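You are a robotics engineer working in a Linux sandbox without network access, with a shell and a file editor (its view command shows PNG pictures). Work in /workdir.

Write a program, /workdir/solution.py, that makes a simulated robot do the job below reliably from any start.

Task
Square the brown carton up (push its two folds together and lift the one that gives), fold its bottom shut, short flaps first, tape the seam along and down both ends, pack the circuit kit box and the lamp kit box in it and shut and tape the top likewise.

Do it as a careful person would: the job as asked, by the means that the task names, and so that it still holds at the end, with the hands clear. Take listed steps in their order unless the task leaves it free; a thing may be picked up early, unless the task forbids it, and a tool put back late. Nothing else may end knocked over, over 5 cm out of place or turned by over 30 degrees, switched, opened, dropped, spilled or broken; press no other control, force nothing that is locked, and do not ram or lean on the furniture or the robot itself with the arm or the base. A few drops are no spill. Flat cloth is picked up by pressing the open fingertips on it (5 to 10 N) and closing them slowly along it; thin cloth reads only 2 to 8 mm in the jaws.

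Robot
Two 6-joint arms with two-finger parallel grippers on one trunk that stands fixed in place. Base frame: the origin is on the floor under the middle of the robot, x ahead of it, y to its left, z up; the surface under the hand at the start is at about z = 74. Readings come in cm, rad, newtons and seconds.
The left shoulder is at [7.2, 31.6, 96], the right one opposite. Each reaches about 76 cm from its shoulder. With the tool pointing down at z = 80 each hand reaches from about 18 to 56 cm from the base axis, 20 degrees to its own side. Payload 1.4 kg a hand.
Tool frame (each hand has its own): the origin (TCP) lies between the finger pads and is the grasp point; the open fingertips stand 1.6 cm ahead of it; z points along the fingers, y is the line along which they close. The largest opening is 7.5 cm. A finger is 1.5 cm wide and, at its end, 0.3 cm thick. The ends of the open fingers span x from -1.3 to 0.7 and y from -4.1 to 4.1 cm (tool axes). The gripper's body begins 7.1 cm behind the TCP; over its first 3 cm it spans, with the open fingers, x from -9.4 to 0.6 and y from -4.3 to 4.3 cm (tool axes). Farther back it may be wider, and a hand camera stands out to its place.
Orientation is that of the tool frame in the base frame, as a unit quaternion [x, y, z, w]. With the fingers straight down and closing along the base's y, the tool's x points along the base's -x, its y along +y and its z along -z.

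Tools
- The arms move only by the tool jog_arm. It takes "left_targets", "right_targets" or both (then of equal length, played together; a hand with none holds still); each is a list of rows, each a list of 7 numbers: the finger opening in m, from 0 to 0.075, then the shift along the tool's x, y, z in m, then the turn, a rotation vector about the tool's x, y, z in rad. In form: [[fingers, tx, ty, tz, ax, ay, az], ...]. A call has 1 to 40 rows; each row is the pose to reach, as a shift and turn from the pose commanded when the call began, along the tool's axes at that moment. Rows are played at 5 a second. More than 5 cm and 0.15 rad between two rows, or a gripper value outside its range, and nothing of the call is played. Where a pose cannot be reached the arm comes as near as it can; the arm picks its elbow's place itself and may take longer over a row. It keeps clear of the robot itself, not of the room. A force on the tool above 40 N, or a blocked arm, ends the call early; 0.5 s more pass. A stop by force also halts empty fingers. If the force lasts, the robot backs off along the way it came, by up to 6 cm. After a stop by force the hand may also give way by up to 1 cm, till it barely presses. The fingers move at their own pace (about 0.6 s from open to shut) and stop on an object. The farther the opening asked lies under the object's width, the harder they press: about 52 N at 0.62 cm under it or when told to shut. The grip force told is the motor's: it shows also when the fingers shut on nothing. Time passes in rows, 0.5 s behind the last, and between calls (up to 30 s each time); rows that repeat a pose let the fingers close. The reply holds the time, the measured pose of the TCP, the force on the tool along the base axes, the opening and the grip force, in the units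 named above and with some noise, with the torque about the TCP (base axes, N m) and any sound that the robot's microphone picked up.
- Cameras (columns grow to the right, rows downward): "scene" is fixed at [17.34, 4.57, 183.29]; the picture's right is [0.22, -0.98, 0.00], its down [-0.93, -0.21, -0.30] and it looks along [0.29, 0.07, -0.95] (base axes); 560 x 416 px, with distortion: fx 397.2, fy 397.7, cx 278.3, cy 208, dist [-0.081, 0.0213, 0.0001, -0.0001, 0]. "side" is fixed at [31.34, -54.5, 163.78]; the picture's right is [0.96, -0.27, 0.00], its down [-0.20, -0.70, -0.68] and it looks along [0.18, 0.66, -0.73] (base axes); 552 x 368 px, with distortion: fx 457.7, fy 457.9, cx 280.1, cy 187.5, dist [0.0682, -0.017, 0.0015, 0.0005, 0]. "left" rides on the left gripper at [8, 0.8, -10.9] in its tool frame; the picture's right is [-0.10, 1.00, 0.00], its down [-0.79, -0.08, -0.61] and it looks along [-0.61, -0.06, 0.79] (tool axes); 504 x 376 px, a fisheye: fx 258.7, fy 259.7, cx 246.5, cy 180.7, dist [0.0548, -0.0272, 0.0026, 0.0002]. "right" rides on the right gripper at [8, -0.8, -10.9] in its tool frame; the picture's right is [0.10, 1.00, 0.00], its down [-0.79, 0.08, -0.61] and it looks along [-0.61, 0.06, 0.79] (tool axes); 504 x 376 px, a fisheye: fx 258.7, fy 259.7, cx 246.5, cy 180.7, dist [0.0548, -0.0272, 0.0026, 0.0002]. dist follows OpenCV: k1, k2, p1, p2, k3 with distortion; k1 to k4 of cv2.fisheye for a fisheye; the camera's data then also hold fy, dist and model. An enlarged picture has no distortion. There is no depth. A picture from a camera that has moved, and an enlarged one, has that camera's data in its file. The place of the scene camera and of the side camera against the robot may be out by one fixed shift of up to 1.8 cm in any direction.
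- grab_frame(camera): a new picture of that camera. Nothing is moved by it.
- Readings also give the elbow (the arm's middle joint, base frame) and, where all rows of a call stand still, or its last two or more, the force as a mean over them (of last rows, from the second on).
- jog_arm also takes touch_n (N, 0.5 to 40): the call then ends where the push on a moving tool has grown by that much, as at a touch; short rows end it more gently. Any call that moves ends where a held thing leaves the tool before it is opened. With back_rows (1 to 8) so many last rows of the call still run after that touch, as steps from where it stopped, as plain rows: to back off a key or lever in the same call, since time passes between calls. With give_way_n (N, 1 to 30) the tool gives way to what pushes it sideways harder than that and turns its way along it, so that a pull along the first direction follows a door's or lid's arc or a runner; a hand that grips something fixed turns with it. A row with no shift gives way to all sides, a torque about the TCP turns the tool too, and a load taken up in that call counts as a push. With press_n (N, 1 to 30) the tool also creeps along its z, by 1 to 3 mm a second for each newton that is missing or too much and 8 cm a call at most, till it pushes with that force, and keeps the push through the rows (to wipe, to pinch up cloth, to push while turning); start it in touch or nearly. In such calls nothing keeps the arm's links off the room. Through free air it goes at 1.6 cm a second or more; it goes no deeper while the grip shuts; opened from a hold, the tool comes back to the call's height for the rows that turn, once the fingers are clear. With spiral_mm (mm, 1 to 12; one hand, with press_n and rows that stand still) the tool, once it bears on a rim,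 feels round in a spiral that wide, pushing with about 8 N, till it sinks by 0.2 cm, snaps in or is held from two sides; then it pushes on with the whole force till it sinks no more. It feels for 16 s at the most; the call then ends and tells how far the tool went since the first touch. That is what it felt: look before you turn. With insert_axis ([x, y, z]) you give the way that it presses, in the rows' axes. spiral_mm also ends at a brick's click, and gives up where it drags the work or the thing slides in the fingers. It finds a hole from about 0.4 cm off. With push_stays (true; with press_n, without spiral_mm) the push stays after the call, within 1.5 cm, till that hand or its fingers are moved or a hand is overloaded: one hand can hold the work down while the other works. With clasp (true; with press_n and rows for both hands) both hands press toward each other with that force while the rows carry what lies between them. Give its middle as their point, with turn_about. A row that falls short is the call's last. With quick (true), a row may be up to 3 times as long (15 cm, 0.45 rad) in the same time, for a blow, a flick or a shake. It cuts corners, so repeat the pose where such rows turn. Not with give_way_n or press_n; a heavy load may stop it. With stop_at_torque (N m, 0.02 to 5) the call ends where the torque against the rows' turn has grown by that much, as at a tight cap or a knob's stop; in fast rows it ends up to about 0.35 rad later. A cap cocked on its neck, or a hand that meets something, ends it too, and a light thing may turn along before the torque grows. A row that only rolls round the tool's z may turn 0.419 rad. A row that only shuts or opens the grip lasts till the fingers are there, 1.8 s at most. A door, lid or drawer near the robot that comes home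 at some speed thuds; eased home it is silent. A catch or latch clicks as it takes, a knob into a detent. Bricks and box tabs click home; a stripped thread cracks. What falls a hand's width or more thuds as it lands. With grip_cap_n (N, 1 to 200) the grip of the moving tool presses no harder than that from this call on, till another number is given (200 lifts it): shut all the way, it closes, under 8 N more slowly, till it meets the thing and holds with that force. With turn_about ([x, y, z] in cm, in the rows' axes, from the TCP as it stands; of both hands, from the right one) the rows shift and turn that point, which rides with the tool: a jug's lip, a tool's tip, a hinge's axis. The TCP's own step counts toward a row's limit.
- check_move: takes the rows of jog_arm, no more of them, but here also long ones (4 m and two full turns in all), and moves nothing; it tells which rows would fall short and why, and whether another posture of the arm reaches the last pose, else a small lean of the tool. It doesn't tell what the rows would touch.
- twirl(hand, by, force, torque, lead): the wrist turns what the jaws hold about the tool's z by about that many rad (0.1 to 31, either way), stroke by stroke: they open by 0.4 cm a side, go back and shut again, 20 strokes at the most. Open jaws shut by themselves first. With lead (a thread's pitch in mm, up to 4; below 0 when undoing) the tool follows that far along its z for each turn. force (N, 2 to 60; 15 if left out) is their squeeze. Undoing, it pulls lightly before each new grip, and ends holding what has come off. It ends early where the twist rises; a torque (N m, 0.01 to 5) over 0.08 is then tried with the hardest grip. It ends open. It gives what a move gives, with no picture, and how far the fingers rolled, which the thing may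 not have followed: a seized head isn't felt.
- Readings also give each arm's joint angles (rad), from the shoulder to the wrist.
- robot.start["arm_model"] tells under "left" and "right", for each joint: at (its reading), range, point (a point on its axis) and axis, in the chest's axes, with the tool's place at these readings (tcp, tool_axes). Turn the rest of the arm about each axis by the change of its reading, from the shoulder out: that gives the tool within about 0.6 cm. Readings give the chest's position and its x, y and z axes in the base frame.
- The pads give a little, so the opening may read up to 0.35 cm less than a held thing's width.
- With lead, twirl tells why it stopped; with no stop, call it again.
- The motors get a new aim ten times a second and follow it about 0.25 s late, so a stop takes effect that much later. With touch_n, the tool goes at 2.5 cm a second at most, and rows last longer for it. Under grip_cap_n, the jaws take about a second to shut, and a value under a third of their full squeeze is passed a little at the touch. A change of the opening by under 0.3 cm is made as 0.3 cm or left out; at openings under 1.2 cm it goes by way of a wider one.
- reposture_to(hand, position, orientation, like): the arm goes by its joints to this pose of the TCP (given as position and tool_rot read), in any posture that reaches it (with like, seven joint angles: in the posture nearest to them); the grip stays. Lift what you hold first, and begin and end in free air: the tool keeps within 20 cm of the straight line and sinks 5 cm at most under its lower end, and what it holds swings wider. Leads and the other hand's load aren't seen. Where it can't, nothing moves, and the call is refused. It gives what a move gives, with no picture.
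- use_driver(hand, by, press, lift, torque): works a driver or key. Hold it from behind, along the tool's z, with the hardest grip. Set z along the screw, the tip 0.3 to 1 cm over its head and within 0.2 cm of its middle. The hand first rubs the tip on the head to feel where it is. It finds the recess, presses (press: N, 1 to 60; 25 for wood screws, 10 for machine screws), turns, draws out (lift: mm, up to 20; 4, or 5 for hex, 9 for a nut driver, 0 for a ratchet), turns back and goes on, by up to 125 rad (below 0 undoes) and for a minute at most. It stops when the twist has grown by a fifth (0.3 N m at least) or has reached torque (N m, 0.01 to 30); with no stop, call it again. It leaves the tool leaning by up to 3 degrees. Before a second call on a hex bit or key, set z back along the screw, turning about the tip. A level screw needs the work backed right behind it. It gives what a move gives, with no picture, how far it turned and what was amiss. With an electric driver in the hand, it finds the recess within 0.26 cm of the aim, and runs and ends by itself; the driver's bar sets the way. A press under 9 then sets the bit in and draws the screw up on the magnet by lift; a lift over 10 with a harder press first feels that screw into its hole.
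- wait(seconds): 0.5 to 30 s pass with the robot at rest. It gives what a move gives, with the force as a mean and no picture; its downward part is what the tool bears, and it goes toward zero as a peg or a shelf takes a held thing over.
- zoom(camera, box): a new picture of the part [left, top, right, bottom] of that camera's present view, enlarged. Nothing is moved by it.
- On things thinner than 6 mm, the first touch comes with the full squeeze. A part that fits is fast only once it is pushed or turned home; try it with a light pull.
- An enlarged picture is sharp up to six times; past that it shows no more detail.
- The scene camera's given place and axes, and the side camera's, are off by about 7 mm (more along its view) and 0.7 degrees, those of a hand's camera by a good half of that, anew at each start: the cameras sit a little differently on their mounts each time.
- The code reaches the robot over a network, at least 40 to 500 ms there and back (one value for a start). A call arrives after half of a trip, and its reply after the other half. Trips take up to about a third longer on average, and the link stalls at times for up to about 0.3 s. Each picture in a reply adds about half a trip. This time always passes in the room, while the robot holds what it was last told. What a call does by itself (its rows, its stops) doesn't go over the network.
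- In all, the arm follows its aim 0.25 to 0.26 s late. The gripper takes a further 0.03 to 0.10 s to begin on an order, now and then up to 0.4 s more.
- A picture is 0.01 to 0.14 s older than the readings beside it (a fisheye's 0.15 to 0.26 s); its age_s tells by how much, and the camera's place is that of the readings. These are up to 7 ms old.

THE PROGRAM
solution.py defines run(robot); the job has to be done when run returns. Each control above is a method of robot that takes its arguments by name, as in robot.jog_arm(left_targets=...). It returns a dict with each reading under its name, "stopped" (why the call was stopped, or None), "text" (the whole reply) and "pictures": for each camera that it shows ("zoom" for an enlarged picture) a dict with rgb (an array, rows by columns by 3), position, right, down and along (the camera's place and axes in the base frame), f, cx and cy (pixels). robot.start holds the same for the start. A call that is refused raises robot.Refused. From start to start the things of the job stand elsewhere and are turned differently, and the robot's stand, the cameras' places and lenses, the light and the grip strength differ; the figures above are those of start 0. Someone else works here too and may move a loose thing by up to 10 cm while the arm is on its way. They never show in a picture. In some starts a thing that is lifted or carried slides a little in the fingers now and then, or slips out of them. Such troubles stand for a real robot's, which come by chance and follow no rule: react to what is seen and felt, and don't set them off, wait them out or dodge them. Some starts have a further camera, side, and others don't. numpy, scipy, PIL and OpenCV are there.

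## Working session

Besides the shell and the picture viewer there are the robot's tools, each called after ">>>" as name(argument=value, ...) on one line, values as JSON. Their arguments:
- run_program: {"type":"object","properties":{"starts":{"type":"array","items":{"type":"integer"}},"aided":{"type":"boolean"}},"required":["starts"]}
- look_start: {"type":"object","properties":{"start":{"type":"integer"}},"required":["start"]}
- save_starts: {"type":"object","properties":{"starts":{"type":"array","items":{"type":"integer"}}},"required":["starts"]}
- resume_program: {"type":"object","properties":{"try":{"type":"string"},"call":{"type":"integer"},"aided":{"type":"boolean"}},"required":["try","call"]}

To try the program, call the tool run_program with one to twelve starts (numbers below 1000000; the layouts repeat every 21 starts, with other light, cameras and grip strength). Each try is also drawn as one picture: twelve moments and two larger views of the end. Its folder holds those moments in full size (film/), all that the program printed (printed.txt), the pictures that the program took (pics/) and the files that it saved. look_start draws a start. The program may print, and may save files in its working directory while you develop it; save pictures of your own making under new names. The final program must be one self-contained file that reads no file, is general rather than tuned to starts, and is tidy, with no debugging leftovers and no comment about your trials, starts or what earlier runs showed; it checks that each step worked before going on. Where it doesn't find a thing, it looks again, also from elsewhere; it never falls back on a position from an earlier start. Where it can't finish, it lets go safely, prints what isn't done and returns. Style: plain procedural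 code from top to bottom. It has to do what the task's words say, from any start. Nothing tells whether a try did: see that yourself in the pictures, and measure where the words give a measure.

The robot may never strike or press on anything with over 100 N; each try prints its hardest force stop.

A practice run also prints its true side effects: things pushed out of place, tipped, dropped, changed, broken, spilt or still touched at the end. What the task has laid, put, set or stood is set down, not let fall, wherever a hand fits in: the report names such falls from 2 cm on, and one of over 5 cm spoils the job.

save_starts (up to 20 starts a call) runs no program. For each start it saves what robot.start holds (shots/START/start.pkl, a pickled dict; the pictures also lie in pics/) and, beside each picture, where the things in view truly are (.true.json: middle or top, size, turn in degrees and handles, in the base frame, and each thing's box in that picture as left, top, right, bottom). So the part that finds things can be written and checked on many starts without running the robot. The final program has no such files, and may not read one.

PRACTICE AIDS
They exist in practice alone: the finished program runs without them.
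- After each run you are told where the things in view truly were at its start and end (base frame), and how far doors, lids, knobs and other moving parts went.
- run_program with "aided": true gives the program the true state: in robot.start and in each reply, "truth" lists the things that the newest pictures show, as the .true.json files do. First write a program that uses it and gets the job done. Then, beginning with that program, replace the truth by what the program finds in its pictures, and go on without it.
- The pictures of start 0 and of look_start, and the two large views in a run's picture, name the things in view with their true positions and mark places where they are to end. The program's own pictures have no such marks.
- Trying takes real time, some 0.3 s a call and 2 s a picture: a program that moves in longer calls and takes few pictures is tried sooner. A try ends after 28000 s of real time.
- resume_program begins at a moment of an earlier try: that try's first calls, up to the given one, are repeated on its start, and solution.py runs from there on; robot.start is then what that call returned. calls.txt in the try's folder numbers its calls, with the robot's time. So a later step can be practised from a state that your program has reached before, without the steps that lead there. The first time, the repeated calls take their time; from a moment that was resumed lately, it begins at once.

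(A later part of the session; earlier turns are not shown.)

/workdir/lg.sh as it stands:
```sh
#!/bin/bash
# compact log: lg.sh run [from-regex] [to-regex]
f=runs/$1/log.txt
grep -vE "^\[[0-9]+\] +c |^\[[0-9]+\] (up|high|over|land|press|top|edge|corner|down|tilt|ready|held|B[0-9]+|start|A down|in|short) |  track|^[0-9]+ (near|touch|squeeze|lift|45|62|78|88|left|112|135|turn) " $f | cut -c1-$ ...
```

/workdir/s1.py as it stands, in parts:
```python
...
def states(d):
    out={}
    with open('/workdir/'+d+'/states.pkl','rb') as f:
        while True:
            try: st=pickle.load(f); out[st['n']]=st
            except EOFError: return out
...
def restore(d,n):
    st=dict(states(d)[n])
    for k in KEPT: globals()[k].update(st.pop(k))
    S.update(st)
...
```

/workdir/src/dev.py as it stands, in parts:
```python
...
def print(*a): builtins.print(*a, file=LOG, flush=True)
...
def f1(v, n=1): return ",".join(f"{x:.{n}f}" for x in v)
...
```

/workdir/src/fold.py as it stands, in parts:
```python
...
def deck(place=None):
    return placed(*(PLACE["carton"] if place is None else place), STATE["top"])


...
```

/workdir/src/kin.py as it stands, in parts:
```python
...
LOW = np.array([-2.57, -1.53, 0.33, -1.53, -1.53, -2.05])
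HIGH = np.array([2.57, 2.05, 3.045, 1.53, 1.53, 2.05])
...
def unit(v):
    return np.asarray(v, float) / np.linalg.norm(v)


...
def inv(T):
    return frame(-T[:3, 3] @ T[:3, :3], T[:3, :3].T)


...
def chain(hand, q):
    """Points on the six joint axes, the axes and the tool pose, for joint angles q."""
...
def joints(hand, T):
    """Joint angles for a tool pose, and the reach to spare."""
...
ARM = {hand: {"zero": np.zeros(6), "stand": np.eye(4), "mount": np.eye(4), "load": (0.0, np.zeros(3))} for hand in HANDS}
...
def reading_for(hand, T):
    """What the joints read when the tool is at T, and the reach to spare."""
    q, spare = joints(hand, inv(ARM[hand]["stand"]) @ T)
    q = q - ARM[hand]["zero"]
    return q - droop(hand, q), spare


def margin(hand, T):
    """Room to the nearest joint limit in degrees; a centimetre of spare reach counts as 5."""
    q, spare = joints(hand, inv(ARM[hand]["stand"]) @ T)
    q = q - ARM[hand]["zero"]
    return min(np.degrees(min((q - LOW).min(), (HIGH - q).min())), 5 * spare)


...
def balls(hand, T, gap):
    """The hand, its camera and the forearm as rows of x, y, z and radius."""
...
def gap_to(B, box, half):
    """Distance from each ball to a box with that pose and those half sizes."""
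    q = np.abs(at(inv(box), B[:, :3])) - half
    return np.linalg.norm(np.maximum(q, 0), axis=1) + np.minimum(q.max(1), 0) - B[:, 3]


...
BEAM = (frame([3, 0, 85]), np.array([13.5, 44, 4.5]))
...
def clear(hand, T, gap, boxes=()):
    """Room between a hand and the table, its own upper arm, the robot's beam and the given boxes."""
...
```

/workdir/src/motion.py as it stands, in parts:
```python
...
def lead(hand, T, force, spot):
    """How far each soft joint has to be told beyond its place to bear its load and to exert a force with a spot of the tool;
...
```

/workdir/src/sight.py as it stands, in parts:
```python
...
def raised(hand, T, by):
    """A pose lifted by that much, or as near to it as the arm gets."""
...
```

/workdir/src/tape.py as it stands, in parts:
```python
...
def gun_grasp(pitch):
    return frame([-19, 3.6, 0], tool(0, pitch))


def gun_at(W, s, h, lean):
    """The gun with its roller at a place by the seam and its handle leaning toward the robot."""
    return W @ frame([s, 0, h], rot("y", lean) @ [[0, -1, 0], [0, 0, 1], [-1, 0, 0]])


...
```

```bash
cd /workdir && W=170 ./lg.sh 103_start50 | sed -n '/tape the top/,$p' | head -50; ./lg.sh 103_start50 | grep -E "tape at|gun pitch|calibrated|line up"
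```

```text
==== [350] tape the top
flaps 41.4,-7.9,-159.3,90.0,90.0 0.10,0.09,0.66,10.00,10.00 1.0
gun pitch 39 margin 5.2
!! [357] hands 1.1
[358] SHORT right 12 of 13 an: row 12 (row 12: the arm would meet the other arm; short by 0.8 cm and 0.0 rad)
resync right -0.4,0.0,-2.3
  locate ['orange', 'red'] 0.85,0.93,5.47 0.13
  confirm tape gun None None
  locate ['orange', 'red'] 0.85,0.93,5.47 0.13
  confirm tape gun 0.22,0.29,1.63 None
!! [362] hands 0.9
[363] SHORT right 4 of 6 an: row 4 (row 4: the arm would meet the other arm; short by 0.9 cm and 0.0 rad)
resync right -0.1,-0.1,0.2
!! resync refused
!! [365] hands 0.2
[366] SHORT right 1 of 11 an: row 1 (row 1: the arm would meet the other arm; short by 0.7 cm and 0.0 rad)
resync right -0.0,-0.1,0.3
!! resync refused
!! [368] hands 1.1
  locate ['orange', 'red'] 0.49,0.18,1.20 0.46
!! [372] hands 2.4
resync right -0.0,-0.0,0.2
[376] find tape gun took 7 calls 68.2,-26.5,-5.3 -> 68.2,-26.5,-5.2
gun pitch 39 margin 5.2
!! [376] hands 1.1
  locate ['orange', 'red'] 0.14,0.13,0.42 0.2
  confirm tape gun None None
  locate ['orange', 'red'] 0.14,0.13,0.42 0.2
  confirm tape gun 0.25,0.29,1.67 None
!! [379] hands 0.6
[380] SHORT right 1 of 4 an: row 1 (row 1: the arm would meet the other arm; short by 0.6 cm and 0.0 rad)
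resync right 0.0,-0.1,0.3
!! resync refused
!! [382] hands 0.2
[383] SHORT right 1 of 10 an: row 1 (row 1: the arm would meet the other arm; short by 0.8 cm and 0.0 rad)
resync right 0.0,-0.1,0.3
!! resync refused
!! [385] hands 1.1
  locate ['orange', 'red'] 1.02,0.20,2.33 0.42
!! [389] hands 3.0
resync right 0.1,-0.2,0.1
[393] find tape gun took 7 calls 68.2,-26.5,-5.2 -> 68.2,-26.5,-5.2
gun pitch 39 margin 5.2
!! [393] hands 1.2
[394] SHORT right 18 of 19 an: row 18 (row 18: the arm would meet the other arm; short by 0.6 cm and 0.0 rad)
resync right -0.4,0.0,-3.6
  locate ['orange', 'red'] 0.89,1.34,7.09 0.47
  confirm tape gun None None
  locate ['orange', 'red'] 0.89,1.34,7.09 0.47
  confirm tape gun 0.25,0.34,1.95 None
[39] calibrated -0.2,0.8,-0.6,-1.5,0.8,0.2 -0.2,0.5,-0.1,-1.3,1.1,1.5 55.2,12.3,-24.5 44.2,34.8,-5.2 50.6,45.4,-23.2 67.8,-27.2,-5.9
tape at 40.8,-4.7,-168.0,60.0 margin 8.8
gun pitch 54 margin 10.4
tape at 41.6,-7.7,-160.0,42.0 margin 5.6
gun pitch 39 margin 5.2
gun pitch 39 margin 5.2
gun pitch 39 margin 5.2
gun pitch 39 margin 5.2
gun pitch 39 margin 5.2
gun pitch 39 margin 5.2
```

View /workdir/runs/103_start50/film.png

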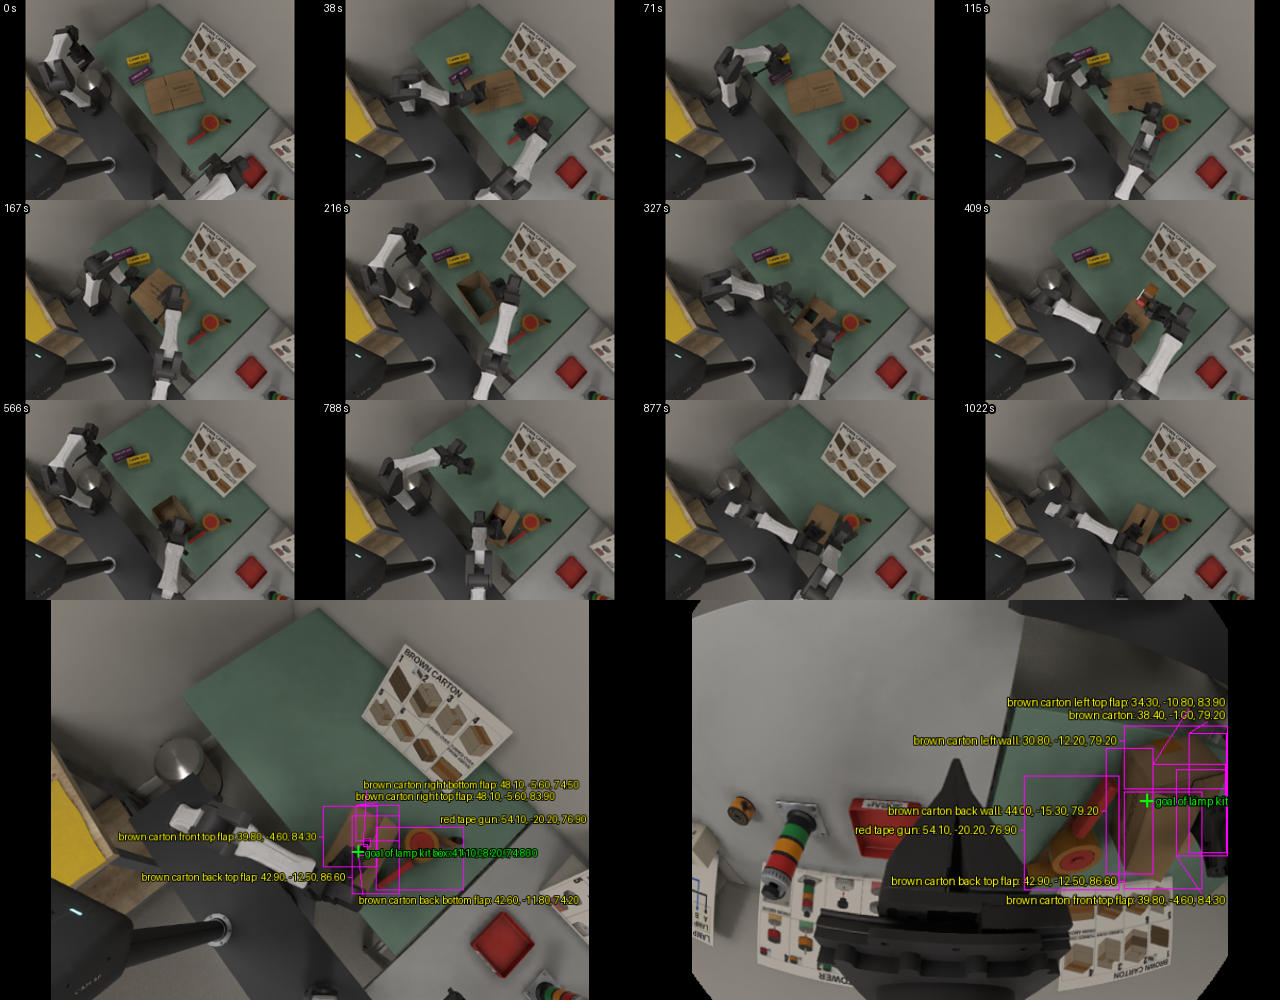

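```bash
cd /workdir && tail -12 runs/103_start50/log.txt | cut -c1-170; echo; grep -n "" runs/103_start47/log.txt | sed -n '/pack the kit/,/fold the top/p' | cut -d: -f2- | grep -v " turn " | cut -c1-190 | head -70
```

```text
[469] SHORT left 1 of 25 n: row 1 (row 1: the arm would meet the other arm; short by 3.4 cm and 0.07 rad)
resync left -0.1,0.2,-0.6
!! [471] hands -0.1
[472] SHORT left 1 of 8 n: row 1 (row 1: the arm would meet the other arm; short by 1.1 cm and 0.017 rad)
resync left -0.1,0.2,-0.6
!! [474] hands -0.0
[475] SHORT left 1 of 25 n: row 1 (row 1: the arm would meet the other arm; short by 3.3 cm and 0.07 rad)
resync left -0.1,0.2,-0.6
!! [477] hands -0.1
[478] SHORT left 1 of 8 n: row 1 (row 1: the arm would meet the other arm; short by 1.1 cm and 0.017 rad)
resync left -0.1,0.2,-0.6
resync right -0.0,-0.2,-0.0

==== [236] pack the kit boxes
[237] strayed tape gun 24
flaps 43.2,-11.9,-173.4,-0.6,0.1 0.09,0.13,0.56,1.12,1.12 0.94
[254]  c 43.2,-12.2,79.2 y7 t90 wall 89 89 b(lrfb) 90 90 90 90 t(lrfb) 0 0 0 -0
fold at 40.0,-4.0,-95.0 margin 12.0
slide (-1, 60) margin 12
flaps 41.0,-4.6,-95.1,-1.2,0.4 0.10,0.08,0.54,1.06,1.79 0.97
[266]  c 40.9,-4.8,79.2 y85 t90 wall - 89 b(lrfb) - - - - t(lrfb) 0 - - -
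pack circuit kit box left 68 margin 12 [('l', 78, 7), ('l', 68, 12), ('r', 88, 12), ('r', 78, 12), ('r', 68, 12)]
  confirm circuit kit box -0.01,-0.00,0.09 -0.21,0.05,0.10
[274] gripped L 44.5,28.1,77.7 e0.2,0.0,-0.2/0 F-5,0,2 g4.7 
carry 10 margin 12
  track -0.1,-0.0,0.0
[277] over L 42.3,-8.5,97.5 e-0.2,0.2,-0.5/1 F7,-9,0 g4.7 
[277]  c 40.9,-4.8,79.2 y85 t90 wall 89 89 b(lrfb) 90 90 90 90 t(lrfb) 0 0 0 -0
[278] in L 41.5,-9.0,91.0 e0.5,-0.3,0.7/2 F-3,3,-4 g4.7 
[278]  c 40.9,-4.8,79.2 y85 t90 wall 89 89 b(lrfb) 90 90 90 90 t(lrfb) 0 0 0 -0
[279] in L 41.0,-8.6,85.4 e-0.1,0.1,0.1/0 F-6,6,-4 g4.7 
[279]  c 40.9,-4.8,79.2 y85 t90 wall 89 89 b(lrfb) 90 90 90 90 t(lrfb) 0 0 0 -0
[280] in L 41.7,-8.6,81.3 e-0.3,0.2,0.0/2 F-1,0,0 g4.7 
[280]  c 40.9,-4.8,79.2 y85 t90 wall 89 89 b(lrfb) 90 90 90 90 t(lrfb) 0 0 0 -0
[281] in L 43.5,-9.0,79.0 e-0.6,-0.0,0.1/1 F2,-3,6 g4.7 
[281]  c 40.9,-4.8,79.2 y85 t90 wall 89 89 b(lrfb) 90 90 90 90 t(lrfb) 0 0 0 -0
[283] let go L 44.5,-9.0,78.3 e0.3,-0.1,-0.1/1 F-7,7,3 g6.2 
[283]  c 41.8,-4.8,79.2 y84 t90 wall 89 89 b(lrfb) 90 90 90 90 t(lrfb) 0 0 0 -0
flaps 41.9,-4.8,-95.2,-1.3,0.1 0.10,0.08,0.54,1.08,1.96 0.8
[286]  c 41.8,-4.8,79.2 y84 t90 wall - 89 b(lrfb) - - - - t(lrfb) 0 - - -
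  inside circuit kit box 284 -6.8,8.8,1.0,6.0
  inside circuit kit box 183 -0.5,9.0,1.0,5.5
flaps 41.9,-4.8,-95.2,-1.4,0.5 0.11,0.08,0.56,1.09,1.78 0.79
[291]  c 41.8,-4.8,79.2 y84 t90 wall - 89 b(lrfb) - - - - t(lrfb) 0 - - -
pack lamp kit box left 68 margin 7 [('l', 78, 4), ('l', 68, 12), ('r', 88, 12), ('r', 78, 12), ('r', 68, 12)]
  locate ['yellow'] 0.11,0.08,0.52 0.62
  confirm lamp kit box -0.13,0.08,-0.09 1.03,0.03,0.89
[299] gripped L 62.3,32.9,77.6 e0.6,-0.2,-0.3/1 F-12,-0,0 g4.7 
carry 10 margin 12
[300] STOP stopped in row 10 (left hand): the force on the tool passed its limit at 40 N (the readings are from after the stop); the commanded pose is now the me
[300] SHORT left 10 of 32 n: row 10 (row 10: the arm can't take that pose from this posture; short by 1.0 cm and 0.0 rad)
resync left 0.0,0.0,0.0
  track 0.1,0.0,0.4
[303] ** lamp kit box slid in hand -1.2,0.9,0.6 tilt 21
[304] over L 43.6,-9.3,98.6 e-0.0,-0.4,0.6/1 F-4,3,-3 g4.7 
[304]  c 38.8,-11.8,79.2 y81 t90 wall 89 89 b(lrfb) - 90 90 90 t(lrfb) 0 2 0 -0
[305] ** lamp kit box slid in hand -1.2,0.2,-1.7 tilt 28
[305] in L 41.7,-8.8,91.0 e1.1,-0.2,0.7/4 F-4,5,1 g4.7 
[305]  c 38.8,-11.8,79.2 y81 t90 wall 89 89 b(lrfb) - 90 90 90 t(lrfb) 0 -7 0 -0
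[306] in L 38.8,-8.5,86.3 e-0.3,0.0,-0.0/1 F5,-5,8 g4.7 
[306]  c 39.2,-10.5,79.2 y84 t90 wall 89 89 b(lrfb) - 90 90 90 t(lrfb) 0 -23 0 -0
[307] ** lamp kit box slid in hand -0.8,0.1,-1.6 tilt 31
[307] in L 38.5,-8.5,84.8 e-0.3,0.0,2.5/2 F-3,7,37 g4.7 
[307]  c 39.2,-10.5,79.2 y84 t90 wall 89 89 b(lrfb) - 90 90 90 t(lrfb) 0 -29 0 -0
[308] ** lamp kit box slid in hand 0.6,-0.2,1.5 tilt 38
[310] ** lamp kit box slid in hand 1.2,-0.9,-0.8 tilt 32
[315] ** lamp kit box moved -0.8,0.6,-3.6 tilt 0
flaps 39.5,-7.9,-95.8,-1.2,0.1 0.15,0.11,0.80,1.26,2.00 0.56
[318]  c 39.2,-9.7,79.2 y84 t90 wall - 89 b(lrfb) 90 - - - t(lrfb) 0 - 0 -
  inside lamp kit box 0 
  inside lamp kit box 0 
flaps 39.3,-9.5,-95.7,-1.7,0.4 0.10,0.09,0.63,1.05,1.70 0.78
[323]  c 39.2,-9.7,79.2 y84 t90 wall - 89 b(lrfb) 90 - - - t(lrfb) 0 - 0 -
pack lamp kit box left 68 margin 5 [('l', 68, 5), ('r', 88, 12), ('r', 78, 12), ('r', 68, 12)]
  confirm lamp kit box -0.16,0.07,-0.01 0.57,0.37,-0.47
[331] gripped L 61.1,33.9,78.0 e0.4,-0.1,0.1/1 F-5,-0,2 g4.7 
carry 10 margin 12
  track 0.0,-0.2,-1.2
[334] over L 40.2,-13.1,97.1 e-0.6,0.7,-0.9/2 F8,-10,1 g4.7 
[334]  c 39.2,-9.7,79.2 y84 t90 wall 89 89 b(lrfb) 90 90 90 90 t(lrfb) 0 -12 0 -0
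[335] in L 38.3,-13.8,91.1 e0.5,-0.3,0.8/2 F-0,0,-0 g4.7 
[335]  c 39.2,-9.7,79.2 y84 t90 wall 89 89 b(lrfb) 90 90 90 90 t(lrfb) 0 -12 0 -0
[336] in L 36.1,-13.2,86.2 e-0.1,0.1,-0.1/0 F1,-3,1 g4.7 
```

```bash
cd /workdir && cat > /tmp/a.py <<'E'
exec(open('/workdir/s1.py').read())
d='runs/103_start47'
st=states(d)
for n in (299,300,301,302):
    restore(d,n); a=ARM['left']; builtins.print(n,a['pose'][:3,3],a['aim'][:3,3],a['q'],joints('left',a['sent'])[0],a['force'],a['trim'],a['lead'])
restore(d,299); s=ARM['left']['aim']
for h in (8,20): T=raised('left',s,h); builtins.print(T[:3,3],reading_for('left',T))
E
python3 /tmp/a.py; grep -h -A1 "force on the tool passed" runs/09[3-8]_*/log.txt runs/103_*/log.txt | cut -c1-160 | head -40
```

```text
299 [62.32 32.92 77.6 ] [61.7  33.07 77.9 ] [ 0.08  1.24  0.67  0.84 -0.23  0.65] [ 0.08  1.21  0.61  0.83 -0.24  0.63] [-12.3  -0.3   0.3] [-0.   -0.02 -0.07 -0.03 -0.01 -0.01] [0. 0. 0. 0. 0. 0.]
300 [58.85 32.59 90.1 ] [58.85 32.59 90.1 ] [ 0.08  1.08  0.48  1.24 -0.23  0.65] [ 0.08  1.08  0.48  1.24 -0.23  0.65] [ 7.6  1.3 -0.6] [0. 0. 0. 0. 0. 0.] [0. 0. 0. 0. 0. 0.]
301 [58.81 32.62 89.77] [58.85 32.59 90.1 ] [ 0.08  1.08  0.49  1.23 -0.23  0.65] [ 0.08  1.08  0.48  1.24 -0.23  0.65] [ 4.   0.4 -2.9] [0. 0. 0. 0. 0. 0.] [0. 0. 0. 0. 0. 0.]
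302 [58.81 32.62 89.77] [58.85 32.59 90.1 ] [ 0.08  1.08  0.49  1.23 -0.23  0.65] [ 0.08  1.08  0.48  1.24 -0.23  0.65] [ 4.   0.4 -2.9] [0. 0. 0. 0. 0. 0.] [0. 0. 0. 0. 0. 0.]
[60.7  33.02 85.9 ] (array([ 0.08,  1.14,  0.53,  1.1 , -0.22,  0.64]), np.float64(0.57064581258863))
[55.71 32.74 97.9 ] (array([ 0.09,  0.93,  0.45,  1.39, -0.22,  0.65]), np.float64(0.30480242765990795))
[88] STOP stopped in row 5 (left hand): the force on the tool passed its limit at 41 N (the readings are from after the stop); the commanded pose is now the mea
88 lift L -18.51,-1.57,0.35 R 19.18,-2.18,4.28 d 37.9 F -7,-1,4 5,1,2
--
[103] STOP stopped in row 12 (left hand): the force on the tool passed its limit at 41 N (the readings are from after the stop); the commanded pose is now the m
resync left 0.0,0.0,0.0
--
[106] STOP stopped in row 11 (left hand): the force on the tool passed its limit at 40 N (the readings are from after the stop); the commanded pose is now the m
resync left 0.0,0.0,0.0
--
[109] STOP stopped in row 11 (left hand): the force on the tool passed its limit at 40 N (the readings are from after the stop); the commanded pose is now the m
resync left 0.0,0.0,0.0
--
[112] STOP stopped in row 13 (left hand): the force on the tool passed its limit at 44 N (the readings are from after the stop); the commanded pose is now the m
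resync left 0.0,0.0,0.0
--
[115] STOP stopped in row 18 (left hand): the force on the tool passed its limit at 40 N (the readings are from after the stop); the commanded pose is now the m
resync left 0.0,0.0,0.0
--
[145] STOP stopped in row 12 (left hand): the force on the tool passed its limit at 42 N (the readings are from after the stop); the commanded pose is now the m
resync left 0.0,0.0,0.0
--
[464] STOP stopped in row 14 (right hand): the force on the tool passed its limit at 128 N (the readings are from after the stop) (hand on the robot's body); th
resync right 0.0,0.0,0.0
--
[546] STOP stopped in row 21 (right hand): the force on the tool passed its limit at 101 N (the readings are from after the stop) (hand on the robot's body); th
resync right 0.0,0.0,0.0
--
[468] STOP stopped in row 4 (right hand): the force on the tool passed its limit at 44 N (the readings are from after the stop); the commanded pose is now the m
resync right 0.0,0.0,0.0
[470] STOP stopped in row 18 (right hand): the force on the tool passed its limit at 41 N (the readings are from after the stop); the commanded pose is now the 
resync right 0.0,0.0,0.0
--
[309] STOP stopped in row 29 (left hand): the force on the tool passed its limit at 46 N (the readings are from after the stop); the commanded pose is now the m
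resync left 0.0,0.0,0.0
--
[440] STOP stopped in row 29 (right hand): the force on the tool passed its limit at 59 N (the readings are from after the stop); the commanded pose is now the 
resync right 0.0,0.0,0.0
--
[300] STOP stopped in row 10 (left hand): the force on the tool passed its limit at 40 N (the readings are from after the stop); the commanded pose is now the m
[300] SHORT left 10 of 32 n: row 10 (row 10: the arm can't take that pose from this posture; short by 1.0 cm and 0.0 rad)
```

```bash
cd /workdir && for s in 43 45; do echo "=== $s"; sed -n '/fold the top/,$p' runs/103_start$s/log.txt | grep -E "tape at|fold at|gun pitch|line up|flaps|SHORT|STOP|!!|\] (ready|held|edge|corner|press|down|tilt)|====|tape r" | cut -c1-170 | head -42; done
```

```text
=== 43
==== [304] fold the top shut
flaps 41.3,-2.9,-94.1,0.0,0.2 0.08,0.11,0.52,0.94,1.95 0.94
[315] down L 41.1,3.0,86.0 e-0.4,-0.7,-0.0/3 F2,0,-1 g0.0 R 49.5,-9.8,87.6 e-0.0,0.0,0.1/1 F-2,-1,4 g7.5 
tape at 40.8,-8.3,-164.0,48.0 margin 5.6
flaps 40.2,-9.5,-167.0,28.6,1.8 0.11,0.12,0.81,1.37,9.46 0.83
flaps 40.2,-9.7,-165.6,51.9,47.1 0.09,0.11,0.77,6.43,9.41 0.77
==== [345] tape the top
[350] held L 35.9,-10.5,85.6 e0.0,0.1,-0.7/0 F-1,-1,10 g4.8 
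flaps 40.2,-9.8,-165.4,90.0,90.0 0.09,0.10,0.73,10.00,10.00 0.97
gun pitch 54 margin 3.5
[365] SHORT left 4 of 6 n: row 4 (row 4: the arm would meet the robot's body; short by 0.5 cm and 0.017 rad)
[368] ready roller true -13.5,-1.4,-3.9 l17 read -13.6,-0.3,-4.0 l17 F11,-3,-6 dc0.1,0.5 z79.2 y14 
[369] press 4.0 roller true -12.6,-1.5,-4.4 l17 read -12.3,-0.3,-4.4 l16 F-7,0,-4 dc0.1,0.5 z79.2 y14 
[370] press 7.0 roller true -12.4,-1.4,-4.1 l18 read -12.0,-0.0,-4.1 l17 F-16,3,-4 dc0.1,0.5 z79.2 y14 rip
[381] press roller true -9.1,-0.6,0.9 l31 read -9.0,0.7,0.5 l30 F-5,3,4 dc-0.1,0.5 z79.2 y14 
[398] held roller true 6.8,-0.7,0.8 l46 read 6.9,0.2,0.2 l45 F-2,2,2 dc0.1,0.5 z79.2 y14 
[399] edge roller true 10.1,-0.8,0.9 l49 read 10.2,0.3,0.2 l48 F-2,-1,1 dc0.1,0.5 z79.2 y14 rip, rip
!! [399] right margin 10.6 clear 0.3 [-18. -34. 152.  77.  69.  19.]
[408] corner roller true 13.1,-0.9,2.1 l53 read 13.2,-0.0,1.4 l52 F-1,0,-7 dc0.1,0.6 z79.2 y14 
!! [408] right margin 11.9 clear -0.6 [-18. -34. 153.  76.  69.  19.]
!! [409] right margin 13.8 clear -0.6 [-19. -29. 161.  65.  70.  16.]
[410] SHORT right 1 of 6 an: row 1 (row 1: the arm would meet the robot's body; short by 0.4 cm and 0.017 rad)
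[412] corner roller true 13.9,-1.1,-0.7 l52 read 13.8,-0.1,-1.5 l51 F-3,1,-2 dc0.1,0.6 z79.2 y14 
!! [412] right margin 13.8 clear -0.5 [-17. -30. 161.  61.  70.  21.]
[413] SHORT right 2 of 7 an: row 2 (row 2: the arm would meet the robot's body; short by 0.5 cm and 0.035 rad)
[415] press -4.0 roller true 14.0,-1.0,-1.1 l51 read 13.9,-0.2,-1.8 l51 F-3,1,-0 dc0.1,0.6 z79.2 y14 
!! [415] right margin 13.8 clear -0.5 [-17. -30. 161.  61.  70.  21.]
[416] SHORT right 2 of 8 an: row 2 (row 2: the arm would meet the robot's body; short by 0.4 cm and 0.052 rad)
[418] press -7.0 roller true 14.0,-1.0,-1.2 l51 read 13.8,-0.1,-1.9 l51 F-3,-3,1 dc0.1,0.6 z79.2 y14 
!! [418] right margin 13.8 clear -0.4 [-17. -30. 161.  61.  70.  21.]
[419] SHORT right 2 of 8 an: row 2 (row 2: the arm would meet the robot's body; short by 0.4 cm and 0.052 rad)
[420] STOP stopped (right hand): the arm was blocked (arm near the robot's body); the commanded pose is now the measured one
[421] press -9.0 roller true 14.5,-0.9,-2.3 l50 read 14.4,0.3,-2.9 l49 F-1,2,-4 dc0.1,0.7 z79.2 y14 
!! [421] right margin 13.8 clear -0.4 [-17. -30. 161.  61.  70.  21.]
[422] SHORT right 5 of 10 an: row 5 (row 5: the arm would meet the robot's body; short by 0.5 cm and 0.052 rad)
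[423] STOP stopped (right hand): the arm was blocked (arm near the robot's body); the commanded pose is now the measured one
[424] press -11.0 roller true 15.0,-0.2,-3.5 l48 read 15.0,1.2,-4.1 l48 F-1,2,-3 dc0.1,0.7 z79.2 y14 
!! [424] right margin 13.8 clear -0.3 [-17. -30. 161.  61.  70.  21.]
[425] SHORT right 5 of 12 an: row 5 (row 5: the arm would meet the robot's body; short by 0.3 cm and 0.017 rad)
[426] STOP stopped (right hand): the arm was blocked (arm near the robot's body); the commanded pose is now the measured one
[427] press -13.0 roller true 15.4,1.3,-4.7 l46 read 15.4,2.5,-5.3 l46 F-1,2,-4 dc0.1,0.7 z79.2 y14 
!! [427] right margin 12.1 clear -0.2 [-16. -28. 162.  55.  70.  24.]
=== 45
==== [316] fold the top shut
flaps 40.9,-3.7,-93.5,-0.1,0.2 0.16,0.07,0.60,1.29,1.95 0.89
[327] down L 40.5,2.4,85.9 e-0.4,-0.5,-0.2/3 F2,-0,-2 g0.0 R 49.1,-10.4,87.4 e-0.1,0.1,-0.1/0 F-2,-1,4 g7.5 
tape at 40.8,-8.3,-160.0,42.0 margin 7.5
flaps 40.3,-9.4,-161.3,33.7,0.0 0.09,0.08,0.64,4.99,10.00 1.0
flaps 40.1,-9.8,-159.9,52.2,50.6 0.10,0.07,0.60,6.95,8.67 0.98
==== [357] tape the top
tape at 40.8,-8.3,-160.0,42.0 margin 7.5
line up 40.1,-9.8,-159.9 margin -3 -5
[362] held L 35.9,-11.1,85.8 e-0.0,-0.0,-0.5/0 F-2,4,11 g4.8 
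flaps 40.2,-9.8,-160.3,90.0,90.0 0.10,0.08,0.63,10.00,10.00 0.97
gun pitch 33 margin -0.8
!! [368] right margin 29.5 clear 0.2 [ -7.  28. 145. -50.  14.  -8.]
!! [369] right margin 29.7 clear 0.2 [ -7.  33. 145. -55.  14.  -8.]
[377] SHORT left 6 of 7 n: row 6 (row 6: the arm would meet the robot's body; short by 0.4 cm and 0.017 rad)
[380] ready roller true -13.7,-0.7,-3.7 l17 read -13.6,-0.1,-3.9 l17 F11,-2,-7 dc0.1,0.3 z79.2 y20 
[381] press 4.0 roller true -12.7,-0.6,-4.4 l17 read -12.1,-0.2,-4.5 l16 F-13,1,-3 dc0.1,0.3 z79.2 y20 
[382] press 7.0 roller true -12.6,-0.7,-3.8 l18 read -11.8,-0.1,-4.0 l17 F-15,1,-2 dc0.1,0.3 z79.2 y20 rip
[393] press roller true -9.0,-0.3,0.8 l30 read -8.7,0.6,0.4 l29 F-5,1,5 dc-0.0,0.3 z79.2 y20 
[410] held roller true 6.3,-0.5,0.9 l47 read 6.7,0.2,0.4 l45 F-1,1,2 dc0.1,0.3 z79.2 y20 
[411] edge roller true 9.8,-0.5,0.8 l49 read 10.3,0.3,0.3 l48 F-3,0,2 dc0.1,0.3 z79.2 y20 rip, rip
[417] corner roller true 12.5,-0.7,2.3 l55 read 12.7,-0.2,1.8 l53 F-1,-4,-7 dc0.1,0.3 z79.2 y20 
!! [417] right margin 2.4 clear -0.8 [-34. -47. 150.  85.  58.  16.]
[418] SHORT right 8 of 9 an: row 8 (row 8: the arm would meet the robot's body; short by 0.6 cm and 0.0 rad)
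!! resync refused
!! [420] right margin 4.6 clear -0.7 [-37. -45. 155.  83.  59.   8.]
[421] SHORT right 1 of 7 an: row 1 (row 1: the arm would meet the robot's body; short by 0.4 cm and 0.0 rad)
!! resync refused
[423] corner roller true 12.6,-0.8,0.3 l55 read 12.9,-0.2,-0.3 l54 F-0,1,-2 dc0.1,0.3 z79.2 y20 
!! [423] right margin 5.1 clear -0.5 [-37. -45. 155.  83.  59.   9.]
[424] SHORT right 2 of 8 an: row 2 (row 2: the arm would meet the robot's body; short by 0.6 cm and 0.017 rad)
!! resync refused
[426] press -4.0 roller true 12.6,-0.9,0.3 l55 read 12.8,-0.2,-0.3 l54 F1,-1,-3 dc0.1,0.3 z79.2 y20 
!! [426] right margin 6.3 clear -0.5 [-36. -46. 156.  81.  59.  10.]
[427] SHORT right 1 of 8 an: row 1 (row 1: the arm would meet the robot's body; short by 0.4 cm and 0.017 rad)
!! resync refused
[429] press -7.0 roller true 12.6,-0.9,0.2 l55 read 12.9,-0.3,-0.3 l54 F-1,-1,-2 dc0.0,0.3 z79.2 y20 
!! [429] right margin 6.2 clear -0.5 [-36. -46. 156.  82.  59.  10.]
[430] SHORT right 2 of 9 an: row 2 (row 2: the arm would meet the robot's body; short by 0.5 cm and 0.035 rad)
!! resync refused
[432] press -9.0 roller true 12.4,-0.6,0.2 l56 read 12.7,-0.1,-0.4 l54 F1,2,-2 dc0.0,0.3 z79.2 y20 
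!! [432] right margin 7.1 clear -0.4 [-36. -46. 156.  81.  59.  11.]
```

```bash
cd /workdir && for d in runs/098_* runs/103_*; do echo "${d##*/}: $(grep -E "^tape at|^line up|^gun pitch|^flaps.*,90.0,90.0" $d/log.txt | sed -e 's/margin/m/; s/flaps \([^,]*,[^,]*,[^,]*\).*/@\1/' | tr '\n' '|' | cut -c1-260)"; done; cat > /tmp/a.py <<'E'
exec(open('/workdir/s1.py').read())
for a in ARM.values(): a.update(zero=np.zeros(6))
S['top']=10.7
def parts_(W,pitch):
    g=gun_grasp(pitch); out=[]
    for s,h,lean,push in ((-13.4, -4.2, 17, 0), (-12.5, -4.2, 17, 11),(13.4, 1.5, 52, 0), (13, -2.5, 54, 0), (12.5, -5, 50, -10)):
        T=gun_at(W,s,h,lean)@g
        sent = chain("right", reading_for("right", T)[0] + lead("right", T, push * W[:3, 0], inv(g)[:3, 3]))[2]
        q,sp=reading_for('right',T); m=np.minimum(q-LOW,HIGH-q)
        out.append((min(margin('right',T),margin('right',sent)+3),int(m.argmin())+1 if np.degrees(m.min())<5*sp else 0,gap_to(balls('right',sent,2.2),*BEAM).min(),clear('right',sent,2.2)))
    return out
for x in (40,41,42,43,44,45,46,48):
    best=None
    for y in range(-20,8,2):
        for yaw in range(-190,-139,4):
            for p in range(36,76,6):
                W=deck((x,y,yaw))
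                g=gun_grasp(p)
                if margin('right',gun_at(W,-13.4,-4.2,17)@g)<(best[0] if best else -5): continue
                o=parts_(W,p); v=min(min(a[0] for a in o),5*(min(a[2] for a in o)-2)+1,5*min(a[3] for a in o)+1)
                if not best or v>best[0]: best=(v,y,yaw,p,o)
    builtins.print(x,round(best[0],1),best[1:4],[(round(a),j,round(b,1),round(c,1)) for a,j,b,c in best[4]])
E
python3 /tmp/a.py | sed 's/np.float64//g'
```

```text
098_start21: tape at 44.0,-9.8,-176.0,66.0 m 8.7|@43.9,-10.8,-178.0|gun pitch 57 m 10.7|@44.6,-10.9,-176.8|tape at 44.4,-12.9,-172.0,48.0 m 7.0|@43.6,-14.2,-173.3|gun pitch 51 m 4.9|
098_start23: tape at 43.1,-10.3,-176.0,54.0 m 10.7|@42.6,-10.6,-178.5|gun pitch 57 m 8.7|@42.8,-10.3,-177.6|tape at 40.8,-8.3,-160.0,42.0 m 4.5|tape at 40.8,-8.3,-160.0,42.0 m 4.5|line up 40.1,-9.6,-160.0 m -1 12|@40.7,-8.0,-158.9|gun pitch 42 m 3.1|@40.7,-8.0,-158.8|
098_start29: tape at 42.5,-7.2,-172.0,60.0 m 8.3|@41.6,-6.9,-172.0|gun pitch 51 m 10.6|tape at 40.8,-8.3,-160.0,42.0 m 5.9|tape at 40.8,-8.3,-160.0,42.0 m 5.9|line up 40.2,-9.1,-163.0 m 2 3|@40.8,-8.0,-160.0|gun pitch 45 m 5.7|
098_start32: tape at 39.1,-9.3,-172.0,66.0 m 12.0|@38.9,-9.6,-174.5|gun pitch 63 m 9.8|@38.5,-9.7,-172.6|tape at 40.8,-8.3,-164.0,48.0 m 6.9|tape at 40.8,-8.3,-164.0,48.0 m 6.9|line up 40.4,-9.1,-160.5 m 2 11|@40.8,-8.4,-164.2|gun pitch 51 m 6.7|@45.2,-13.9,-181.9|@45.1,-1
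098_start35: tape at 43.5,-19.3,-188.0,72.0 m 10.3|@44.3,-19.3,-190.1|gun pitch 66 m 7.8|tape at 45.3,-12.5,-172.0,54.0 m 6.5|@45.1,-12.9,-171.3|gun pitch 48 m 7.2|@45.4,-13.0,-170.9|
098_start37: tape at 46.4,-18.4,-188.0,54.0 m 7.5|@46.5,-19.1,-187.6|gun pitch 63 m 10.4|@46.5,-18.8,-187.1|tape at 47.3,-18.1,-180.0,48.0 m 6.8|@46.2,-19.5,-179.1|gun pitch 45 m 7.9|@46.4,-19.6,-179.0|
103_start42: tape at 44.0,-9.8,-176.0,60.0 m 9.0|@43.1,-9.6,-173.4|gun pitch 63 m 8.0|@43.3,-9.4,-171.4|tape at 44.0,-9.8,-168.0,48.0 m 6.6|@44.0,-10.4,-165.3|gun pitch 36 m 4.9|@44.2,-10.5,-164.9|
103_start43: tape at 41.6,-14.1,-180.0,60.0 m 11.8|@41.6,-13.3,-184.6|gun pitch 63 m 5.4|@42.0,-12.9,-183.0|tape at 40.8,-8.3,-164.0,48.0 m 5.6|@40.2,-9.8,-165.4|gun pitch 54 m 3.5|@40.3,-9.9,-165.6|@40.2,-9.8,-165.7|gun pitch 54 m 3.5|@40.5,-9.9,-164.8|
103_start44: tape at 41.6,-14.1,-180.0,60.0 m 11.0|@42.2,-15.0,-181.5|gun pitch 60 m 11.0|@42.6,-15.1,-180.8|tape at 45.3,-12.5,-172.0,60.0 m 4.7|tape at 45.3,-12.5,-172.0,60.0 m 4.7|line up 44.3,-13.8,-173.4 m 2 12|@45.4,-12.6,-171.2|gun pitch 51 m 3.8|@45.8,-12.8,-171.2|
103_start45: tape at 41.3,-11.2,-176.0,60.0 m 11.4|@41.0,-11.6,-176.2|gun pitch 60 m 11.9|@41.5,-11.1,-174.4|tape at 40.8,-8.3,-160.0,42.0 m 7.5|tape at 40.8,-8.3,-160.0,42.0 m 7.5|line up 40.1,-9.8,-159.9 m -3 -5|@40.2,-9.8,-160.3|gun pitch 33 m -0.8|@40.2,-9.8,-159.8|
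103_start46: tape at 40.7,-14.5,-180.0,66.0 m 12.0|@40.6,-15.0,-182.5|gun pitch 66 m 8.8|@41.4,-14.8,-180.3|@41.5,-14.8,-180.0|gun pitch 66 m 10.7|@41.8,-14.6,-175.9|tape at 40.8,-8.3,-164.0,48.0 m 4.0|@40.5,-9.6,-164.6|gun pitch 51 m 4.0|@40.9,-9.5,-164.7|
103_start47: tape at 41.3,-11.2,-176.0,60.0 m 12.0|@42.0,-12.3,-177.9|gun pitch 60 m 11.9|@41.4,-12.1,-175.6|tape at 43.1,-10.3,-168.0,54.0 m 8.8|@42.9,-12.2,-166.2|gun pitch 39 m 9.9|@42.9,-12.1,-165.6|
103_start48: tape at 44.0,-9.8,-176.0,72.0 m 8.5|@44.0,-10.2,-178.0|gun pitch 63 m 7.9|@44.6,-10.0,-177.2|tape at 44.0,-9.8,-168.0,42.0 m 5.6|@43.3,-10.6,-170.8|gun pitch 69 m 5.0|@43.4,-10.6,-170.6|
103_start49: tape at 45.5,-15.6,-184.0,54.0 m 12.0|@45.6,-16.6,-186.4|gun pitch 57 m 10.8|@46.7,-16.6,-185.3|tape at 44.4,-12.9,-172.0,54.0 m 6.9|@43.7,-14.7,-172.3|gun pitch 48 m 6.1|
103_start50: tape at 40.8,-4.7,-168.0,60.0 m 8.8|@39.6,-4.3,-166.6|gun pitch 54 m 10.4|@39.8,-4.0,-164.7|tape at 41.6,-7.7,-160.0,42.0 m 5.6|@41.4,-7.9,-159.3|gun pitch 39 m 5.2|gun pitch 39 m 5.2|gun pitch 39 m 5.2|gun pitch 39 m 5.2|gun pitch 39 m 5.2|gun pitch 39 m 5.2|
103_start51: tape at 42.2,-10.8,-176.0,54.0 m 11.8|@42.9,-11.8,-178.0|gun pitch 57 m 12.0|@43.2,-11.5,-176.6|tape at 44.4,-12.9,-172.0,54.0 m 7.3|@43.7,-14.1,-173.6|gun pitch 51 m 6.0|@44.3,-14.5,-173.2|
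103_start52: 
103_start53: 
40 7.5 (-6, -158, 42) [(8, 0, (21.7), (19.3)), (8, 0, (22.4), (18.3)), (21, 4, (8.4), (4.1)), (12, 3, (3.9), (1.3)), (10, 3, (4.6), (3.3))]
41 7.5 (-8, -162, 48) [(10, 0, (21.8), (19.5)), (9, 0, (22.4), (18.5)), (20, 4, (7.7), (3.8)), (12, 3, (3.3), (1.4)), (10, 3, (4.4), (2.6))]
42 6.5 (-8, -162, 36) [(7, 0, (21.9), (19.2)), (7, 0, (22.6), (18.2)), (21, 3, (9.1), (4.2)), (10, 3, (4.5), (1.1)), (8, 3, (5.7), (3.0))]
43 7.5 (-10, -166, 48) [(8, 0, (21.5), (19.3)), (8, 0, (22.2), (18.4)), (21, 3, (7.8), (4.5)), (11, 3, (3.6), (1.7)), (9, 3, (4.8), (3.5))]
44 7.9 (-12, -170, 54) [(8, 0, (21.3), (19.5)), (9, 0, (22.0), (18.6)), (19, 5, (7.3), (4.2)), (11, 3, (3.4), (2.1)), (10, 3, (4.5), (2.6))]
45 8.1 (-16, -174, 48) [(9, 0, (21.9), (19.4)), (8, 0, (22.5), (18.4)), (19, 4, (7.7), (3.6)), (13, 3, (3.4), (1.6)), (11, 3, (4.7), (2.4))]
46 8.3 (-16, -178, 60) [(9, 0, (21.2), (19.4)), (13, 0, (21.8), (18.9)), (16, 5, (7.0), (4.6)), (9, 3, (3.6), (2.5)), (8, 3, (4.1), (2.9))]
48 6.6 (-20, -186, 72) [(7, 0, (19.8), (18.3)), (11, 0, (20.5), (19.1)), (9, 5, (7.4), (4.0)), (9, 5, (3.9), (2.0)), (10, 5, (4.3), (2.5))]
```

```bash
cd /workdir && cat > /tmp/a.py <<'E'
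exec(open('/workdir/s1.py').read())
def cl(hand,T,gap):
    B=balls(hand,T,gap); g=gap_to(B,*BEAM)
    shoulder, elbow = chain(hand, joints(hand, T)[0])[0][1:3]
    bone, rel = unit(elbow - shoulder), B[:35, :3] - shoulder
    own = np.linalg.norm(rel - np.outer(np.clip(rel @ bone, 0, 26), bone), axis=1) - B[:35, 3] - 4
    i,j=g.argmin(),own.argmin()
    return g[i],f"beam {g[i]:.1f} #{i} {f1(B[i,:3])} own {own[j]:.1f} #{j} {f1(B[j,:3])} along {rel[j]@bone:.0f}",own[j]
for d in sorted(glob.glob('/workdir/runs/098_*')+glob.glob('/workdir/runs/103_*')):
    d=d[9:]; L=open('/workdir/'+d+'/log.txt').read()
    ev=[(int(n),h) for n,h in re.findall(r"\[(\d+)\] SHORT (\w+).*robot's body",L)]
    st=states(d)
    for n,h in ev[:5]:
        a=st[n]['ARM'][h]; builtins.print(d[5:],n,h,cl(h,a['sent'],a['grip'] or 2.2)[1])
    r=[(cl('right',s['ARM']['right']['sent'],2.2),n) for n,s in st.items() if s.get('step')==7 and s['ARM']['right'].get('held')]
    if r: builtins.print('   min',d[5:],min(r,key=lambda x:x[0][0])[0][1],'|',round(min(x[0][2] for x in r),1))
E
python3 /tmp/a.py; grep -h "tilt roller.*snap" runs/098_*/log.txt runs/103_*/log.txt | awk '{print $5,$6,$8,$9}' | tr '\n' ';'
```

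```text
   min 098_start21 beam 3.4 #20 18.4,-29.3,94.1 own 1.3 #30 14.5,-33.3,100.5 along -1 | 1.3
   min 098_start23 beam 3.9 #20 17.3,-28.0,94.9 own 0.9 #30 13.7,-32.1,101.5 along -0 | 0.9
   min 098_start29 beam 3.7 #20 18.2,-27.3,94.4 own 1.2 #30 14.7,-31.7,100.8 along -1 | 1.2
098_start32 412 left beam 3.5 #34 21.7,-8.3,85.0 own 23.0 #31 22.6,-9.6,100.3 along 28
098_start32 427 left beam 3.5 #34 21.7,-8.4,85.1 own 23.0 #31 22.6,-9.6,100.4 along 28
098_start32 452 right beam 1.4 #20 14.3,-24.8,92.4 own -1.7 #30 11.4,-27.7,99.9 along -4
098_start32 453 right beam 4.4 #20 14.6,-24.5,95.4 own 0.3 #30 11.2,-27.7,102.6 along -3
098_start32 454 right beam 3.3 #20 16.5,-25.0,94.3 own -0.4 #30 12.1,-27.8,101.2 along -4
   min 098_start32 beam 1.4 #20 14.3,-24.8,92.4 own -1.7 #30 11.4,-27.7,99.9 along -4 | -1.7
   min 098_start35 beam 2.3 #34 20.5,-42.9,79.7 own 13.3 #31 24.9,-43.2,94.4 along 5 | 2.7
   min 098_start37 beam 4.2 #20 18.5,-31.7,94.9 own 1.8 #30 13.8,-35.0,101.3 along -1 | 1.8
   min 103_start42 beam 5.3 #20 18.7,-29.2,95.9 own 2.3 #30 14.4,-31.9,102.8 along -2 | 2.3
103_start43 365 left beam 0.2 #34 18.4,-8.4,84.3 own 22.4 #31 22.1,-9.6,99.2 along 28
103_start43 410 right beam 4.5 #20 17.6,-27.4,95.4 own 0.2 #34 5.5,-23.7,106.6 along 11
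103_start43 413 right beam 4.3 #20 17.9,-27.4,95.1 own 0.2 #34 5.5,-23.7,106.1 along 11
103_start43 416 right beam 4.3 #20 18.1,-27.5,95.0 own 0.1 #34 5.5,-23.8,105.7 along 11
103_start43 419 right beam 4.3 #20 18.4,-27.5,95.0 own -0.0 #34 5.4,-23.8,105.2 along 10
   min 103_start43 beam 3.0 #20 19.9,-28.2,92.4 own -0.2 #34 7.2,-24.5,102.9 along 8 | -0.4
   min 103_start44 beam 4.1 #20 20.3,-27.7,93.6 own 2.4 #30 16.6,-31.9,100.0 along -3 | 2.4
103_start45 377 left beam 0.2 #34 18.4,-9.7,84.4 own 21.7 #31 23.1,-11.6,98.9 along 33
103_start45 418 right beam 6.9 #20 15.8,-30.6,97.9 own -0.2 #34 4.0,-22.0,106.6 along 13
103_start45 421 right beam 6.9 #20 15.8,-30.6,97.9 own -0.2 #34 4.0,-22.0,106.6 along 13
103_start45 424 right beam 6.6 #20 15.9,-30.6,97.6 own -0.2 #34 4.1,-22.0,106.2 along 13
103_start45 427 right beam 6.6 #20 15.9,-30.6,97.6 own -0.2 #34 4.1,-22.0,106.2 along 13
   min 103_start45 beam 4.6 #1 19.0,-19.5,94.3 own 1.8 #34 6.8,-22.2,101.3 along 7 | -0.2
103_start46 445 left beam 0.0 #34 18.2,-8.7,84.4 own 22.3 #31 21.6,-10.3,99.3 along 29
   min 103_start46 beam 2.9 #20 17.5,-27.6,93.8 own 0.9 #30 14.6,-32.5,100.2 along -1 | 0.9
   min 103_start47 beam 5.5 #20 18.6,-30.6,96.2 own 2.2 #34 6.6,-22.0,104.4 along 10 | 2.2
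   min 103_start48 beam 3.6 #20 20.6,-24.8,92.6 own 1.0 #34 8.4,-24.1,104.4 along 8 | 1.0
   min 103_start49 beam 4.2 #20 18.7,-29.6,94.8 own 0.6 #34 5.6,-22.7,103.0 along 9 | 0.6
   min 103_start51 beam 4.1 #20 19.2,-29.1,94.3 own 1.4 #30 14.8,-33.1,100.5 along -2 | 1.4
12.7,-1.2,-4.8 l39 11.4,-0.4,-4.8 l40;12.7,-1.0,-5.0 l39 12.0,-0.1,-4.9 l40;12.6,-1.3,-4.6 l40 11.5,-0.5,-4.5 l41;12.7,-1.2,-4.9 l39 12.3,-0.4,-4.9 l40;12.7,-1.6,-5.3 l40 11.3,-0.4,-4.7 l41;12.4,-1.6,-5.6 l44 12.2,-0.3,-5.0 l45;12.6,-1.4,-5.1 l39 11.8,-0.2,-4.8 l40;12.6,-0.5,-2.3 l42 8.9,0.2,-2.7 l43;12.7,-1.4,-4.9 l38 11.4,-0.6,-4.7 l41;12.6,-0.8,-5.5 l40 11.3,-0.3,-4.8 l42;12.5,-0.8,-4.6 l40 11.9,-0.2,-5.0 l40;12.6,0.1,-4.8 l40 11.3,-0.3,-4.8 l40;12.6,0.1,-5.6 l39 11.8,-0.0,-5.0 l40;12.7,-0.3,-5.5 l39 11.5,-0.4,-4.7 l41;12.7,-0.0,-5.0 l39 11.8,-0.2,-5.0 l40;12.7,-0.9,-5.0 l40 11.5,-0.3,-4.8 l41;12.7,-1.8,-4.4 l39 11.9,-0.5,-4.9 l39;12.6,-1.3,-4.5 l40 11.6,-0.3,-4.8 l41;12.6,-1.0,-4.6 l40 11.7,-0.5,-4.9 l40;12.6,-1.3,-5.6 l40 11.7,-0.3,-4.8 l40;12.6,-1.0,-5.1 l40 12.3,-0.2,-5.1 l40;12.6,-1.9,-4.8 l39 11.3,-0.2,-5.0 l39;12.5,-1.0,-5.2 l40 11.7,-0.5,-4.5 l41;12.7,-1.0,-4.5 l39 11.8,-0.2,-4.6 l41;12.6,-0.7,-5.3 l39 11.8,-0.2,-4.9 l40;12.6,0.0,-5.6 l43 11.6,0.2,-5.1 l45;12.6,-0.8,-4.3 l39 11.2,-0.5,-4.7 l41;12.8,-1.2,-4.0 l38 11.6,-0.2,-5.0 l40;12.8,-1.0,-5.4 l39 11.3,-0.3,-4.6 l41;12.7,-0.8,-5.2 l39 12.1,-0.1,-4.9 l41;12.6,-1.9,-4.9 l40 11.2,-0.3,-4.7 l41;12.6,-1.0,-5.3 l39 11.7,-0.3,-4.8 l41;12.7,-1.0,-4.7 l39 11.5,0.1,-5.0 l40;
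```

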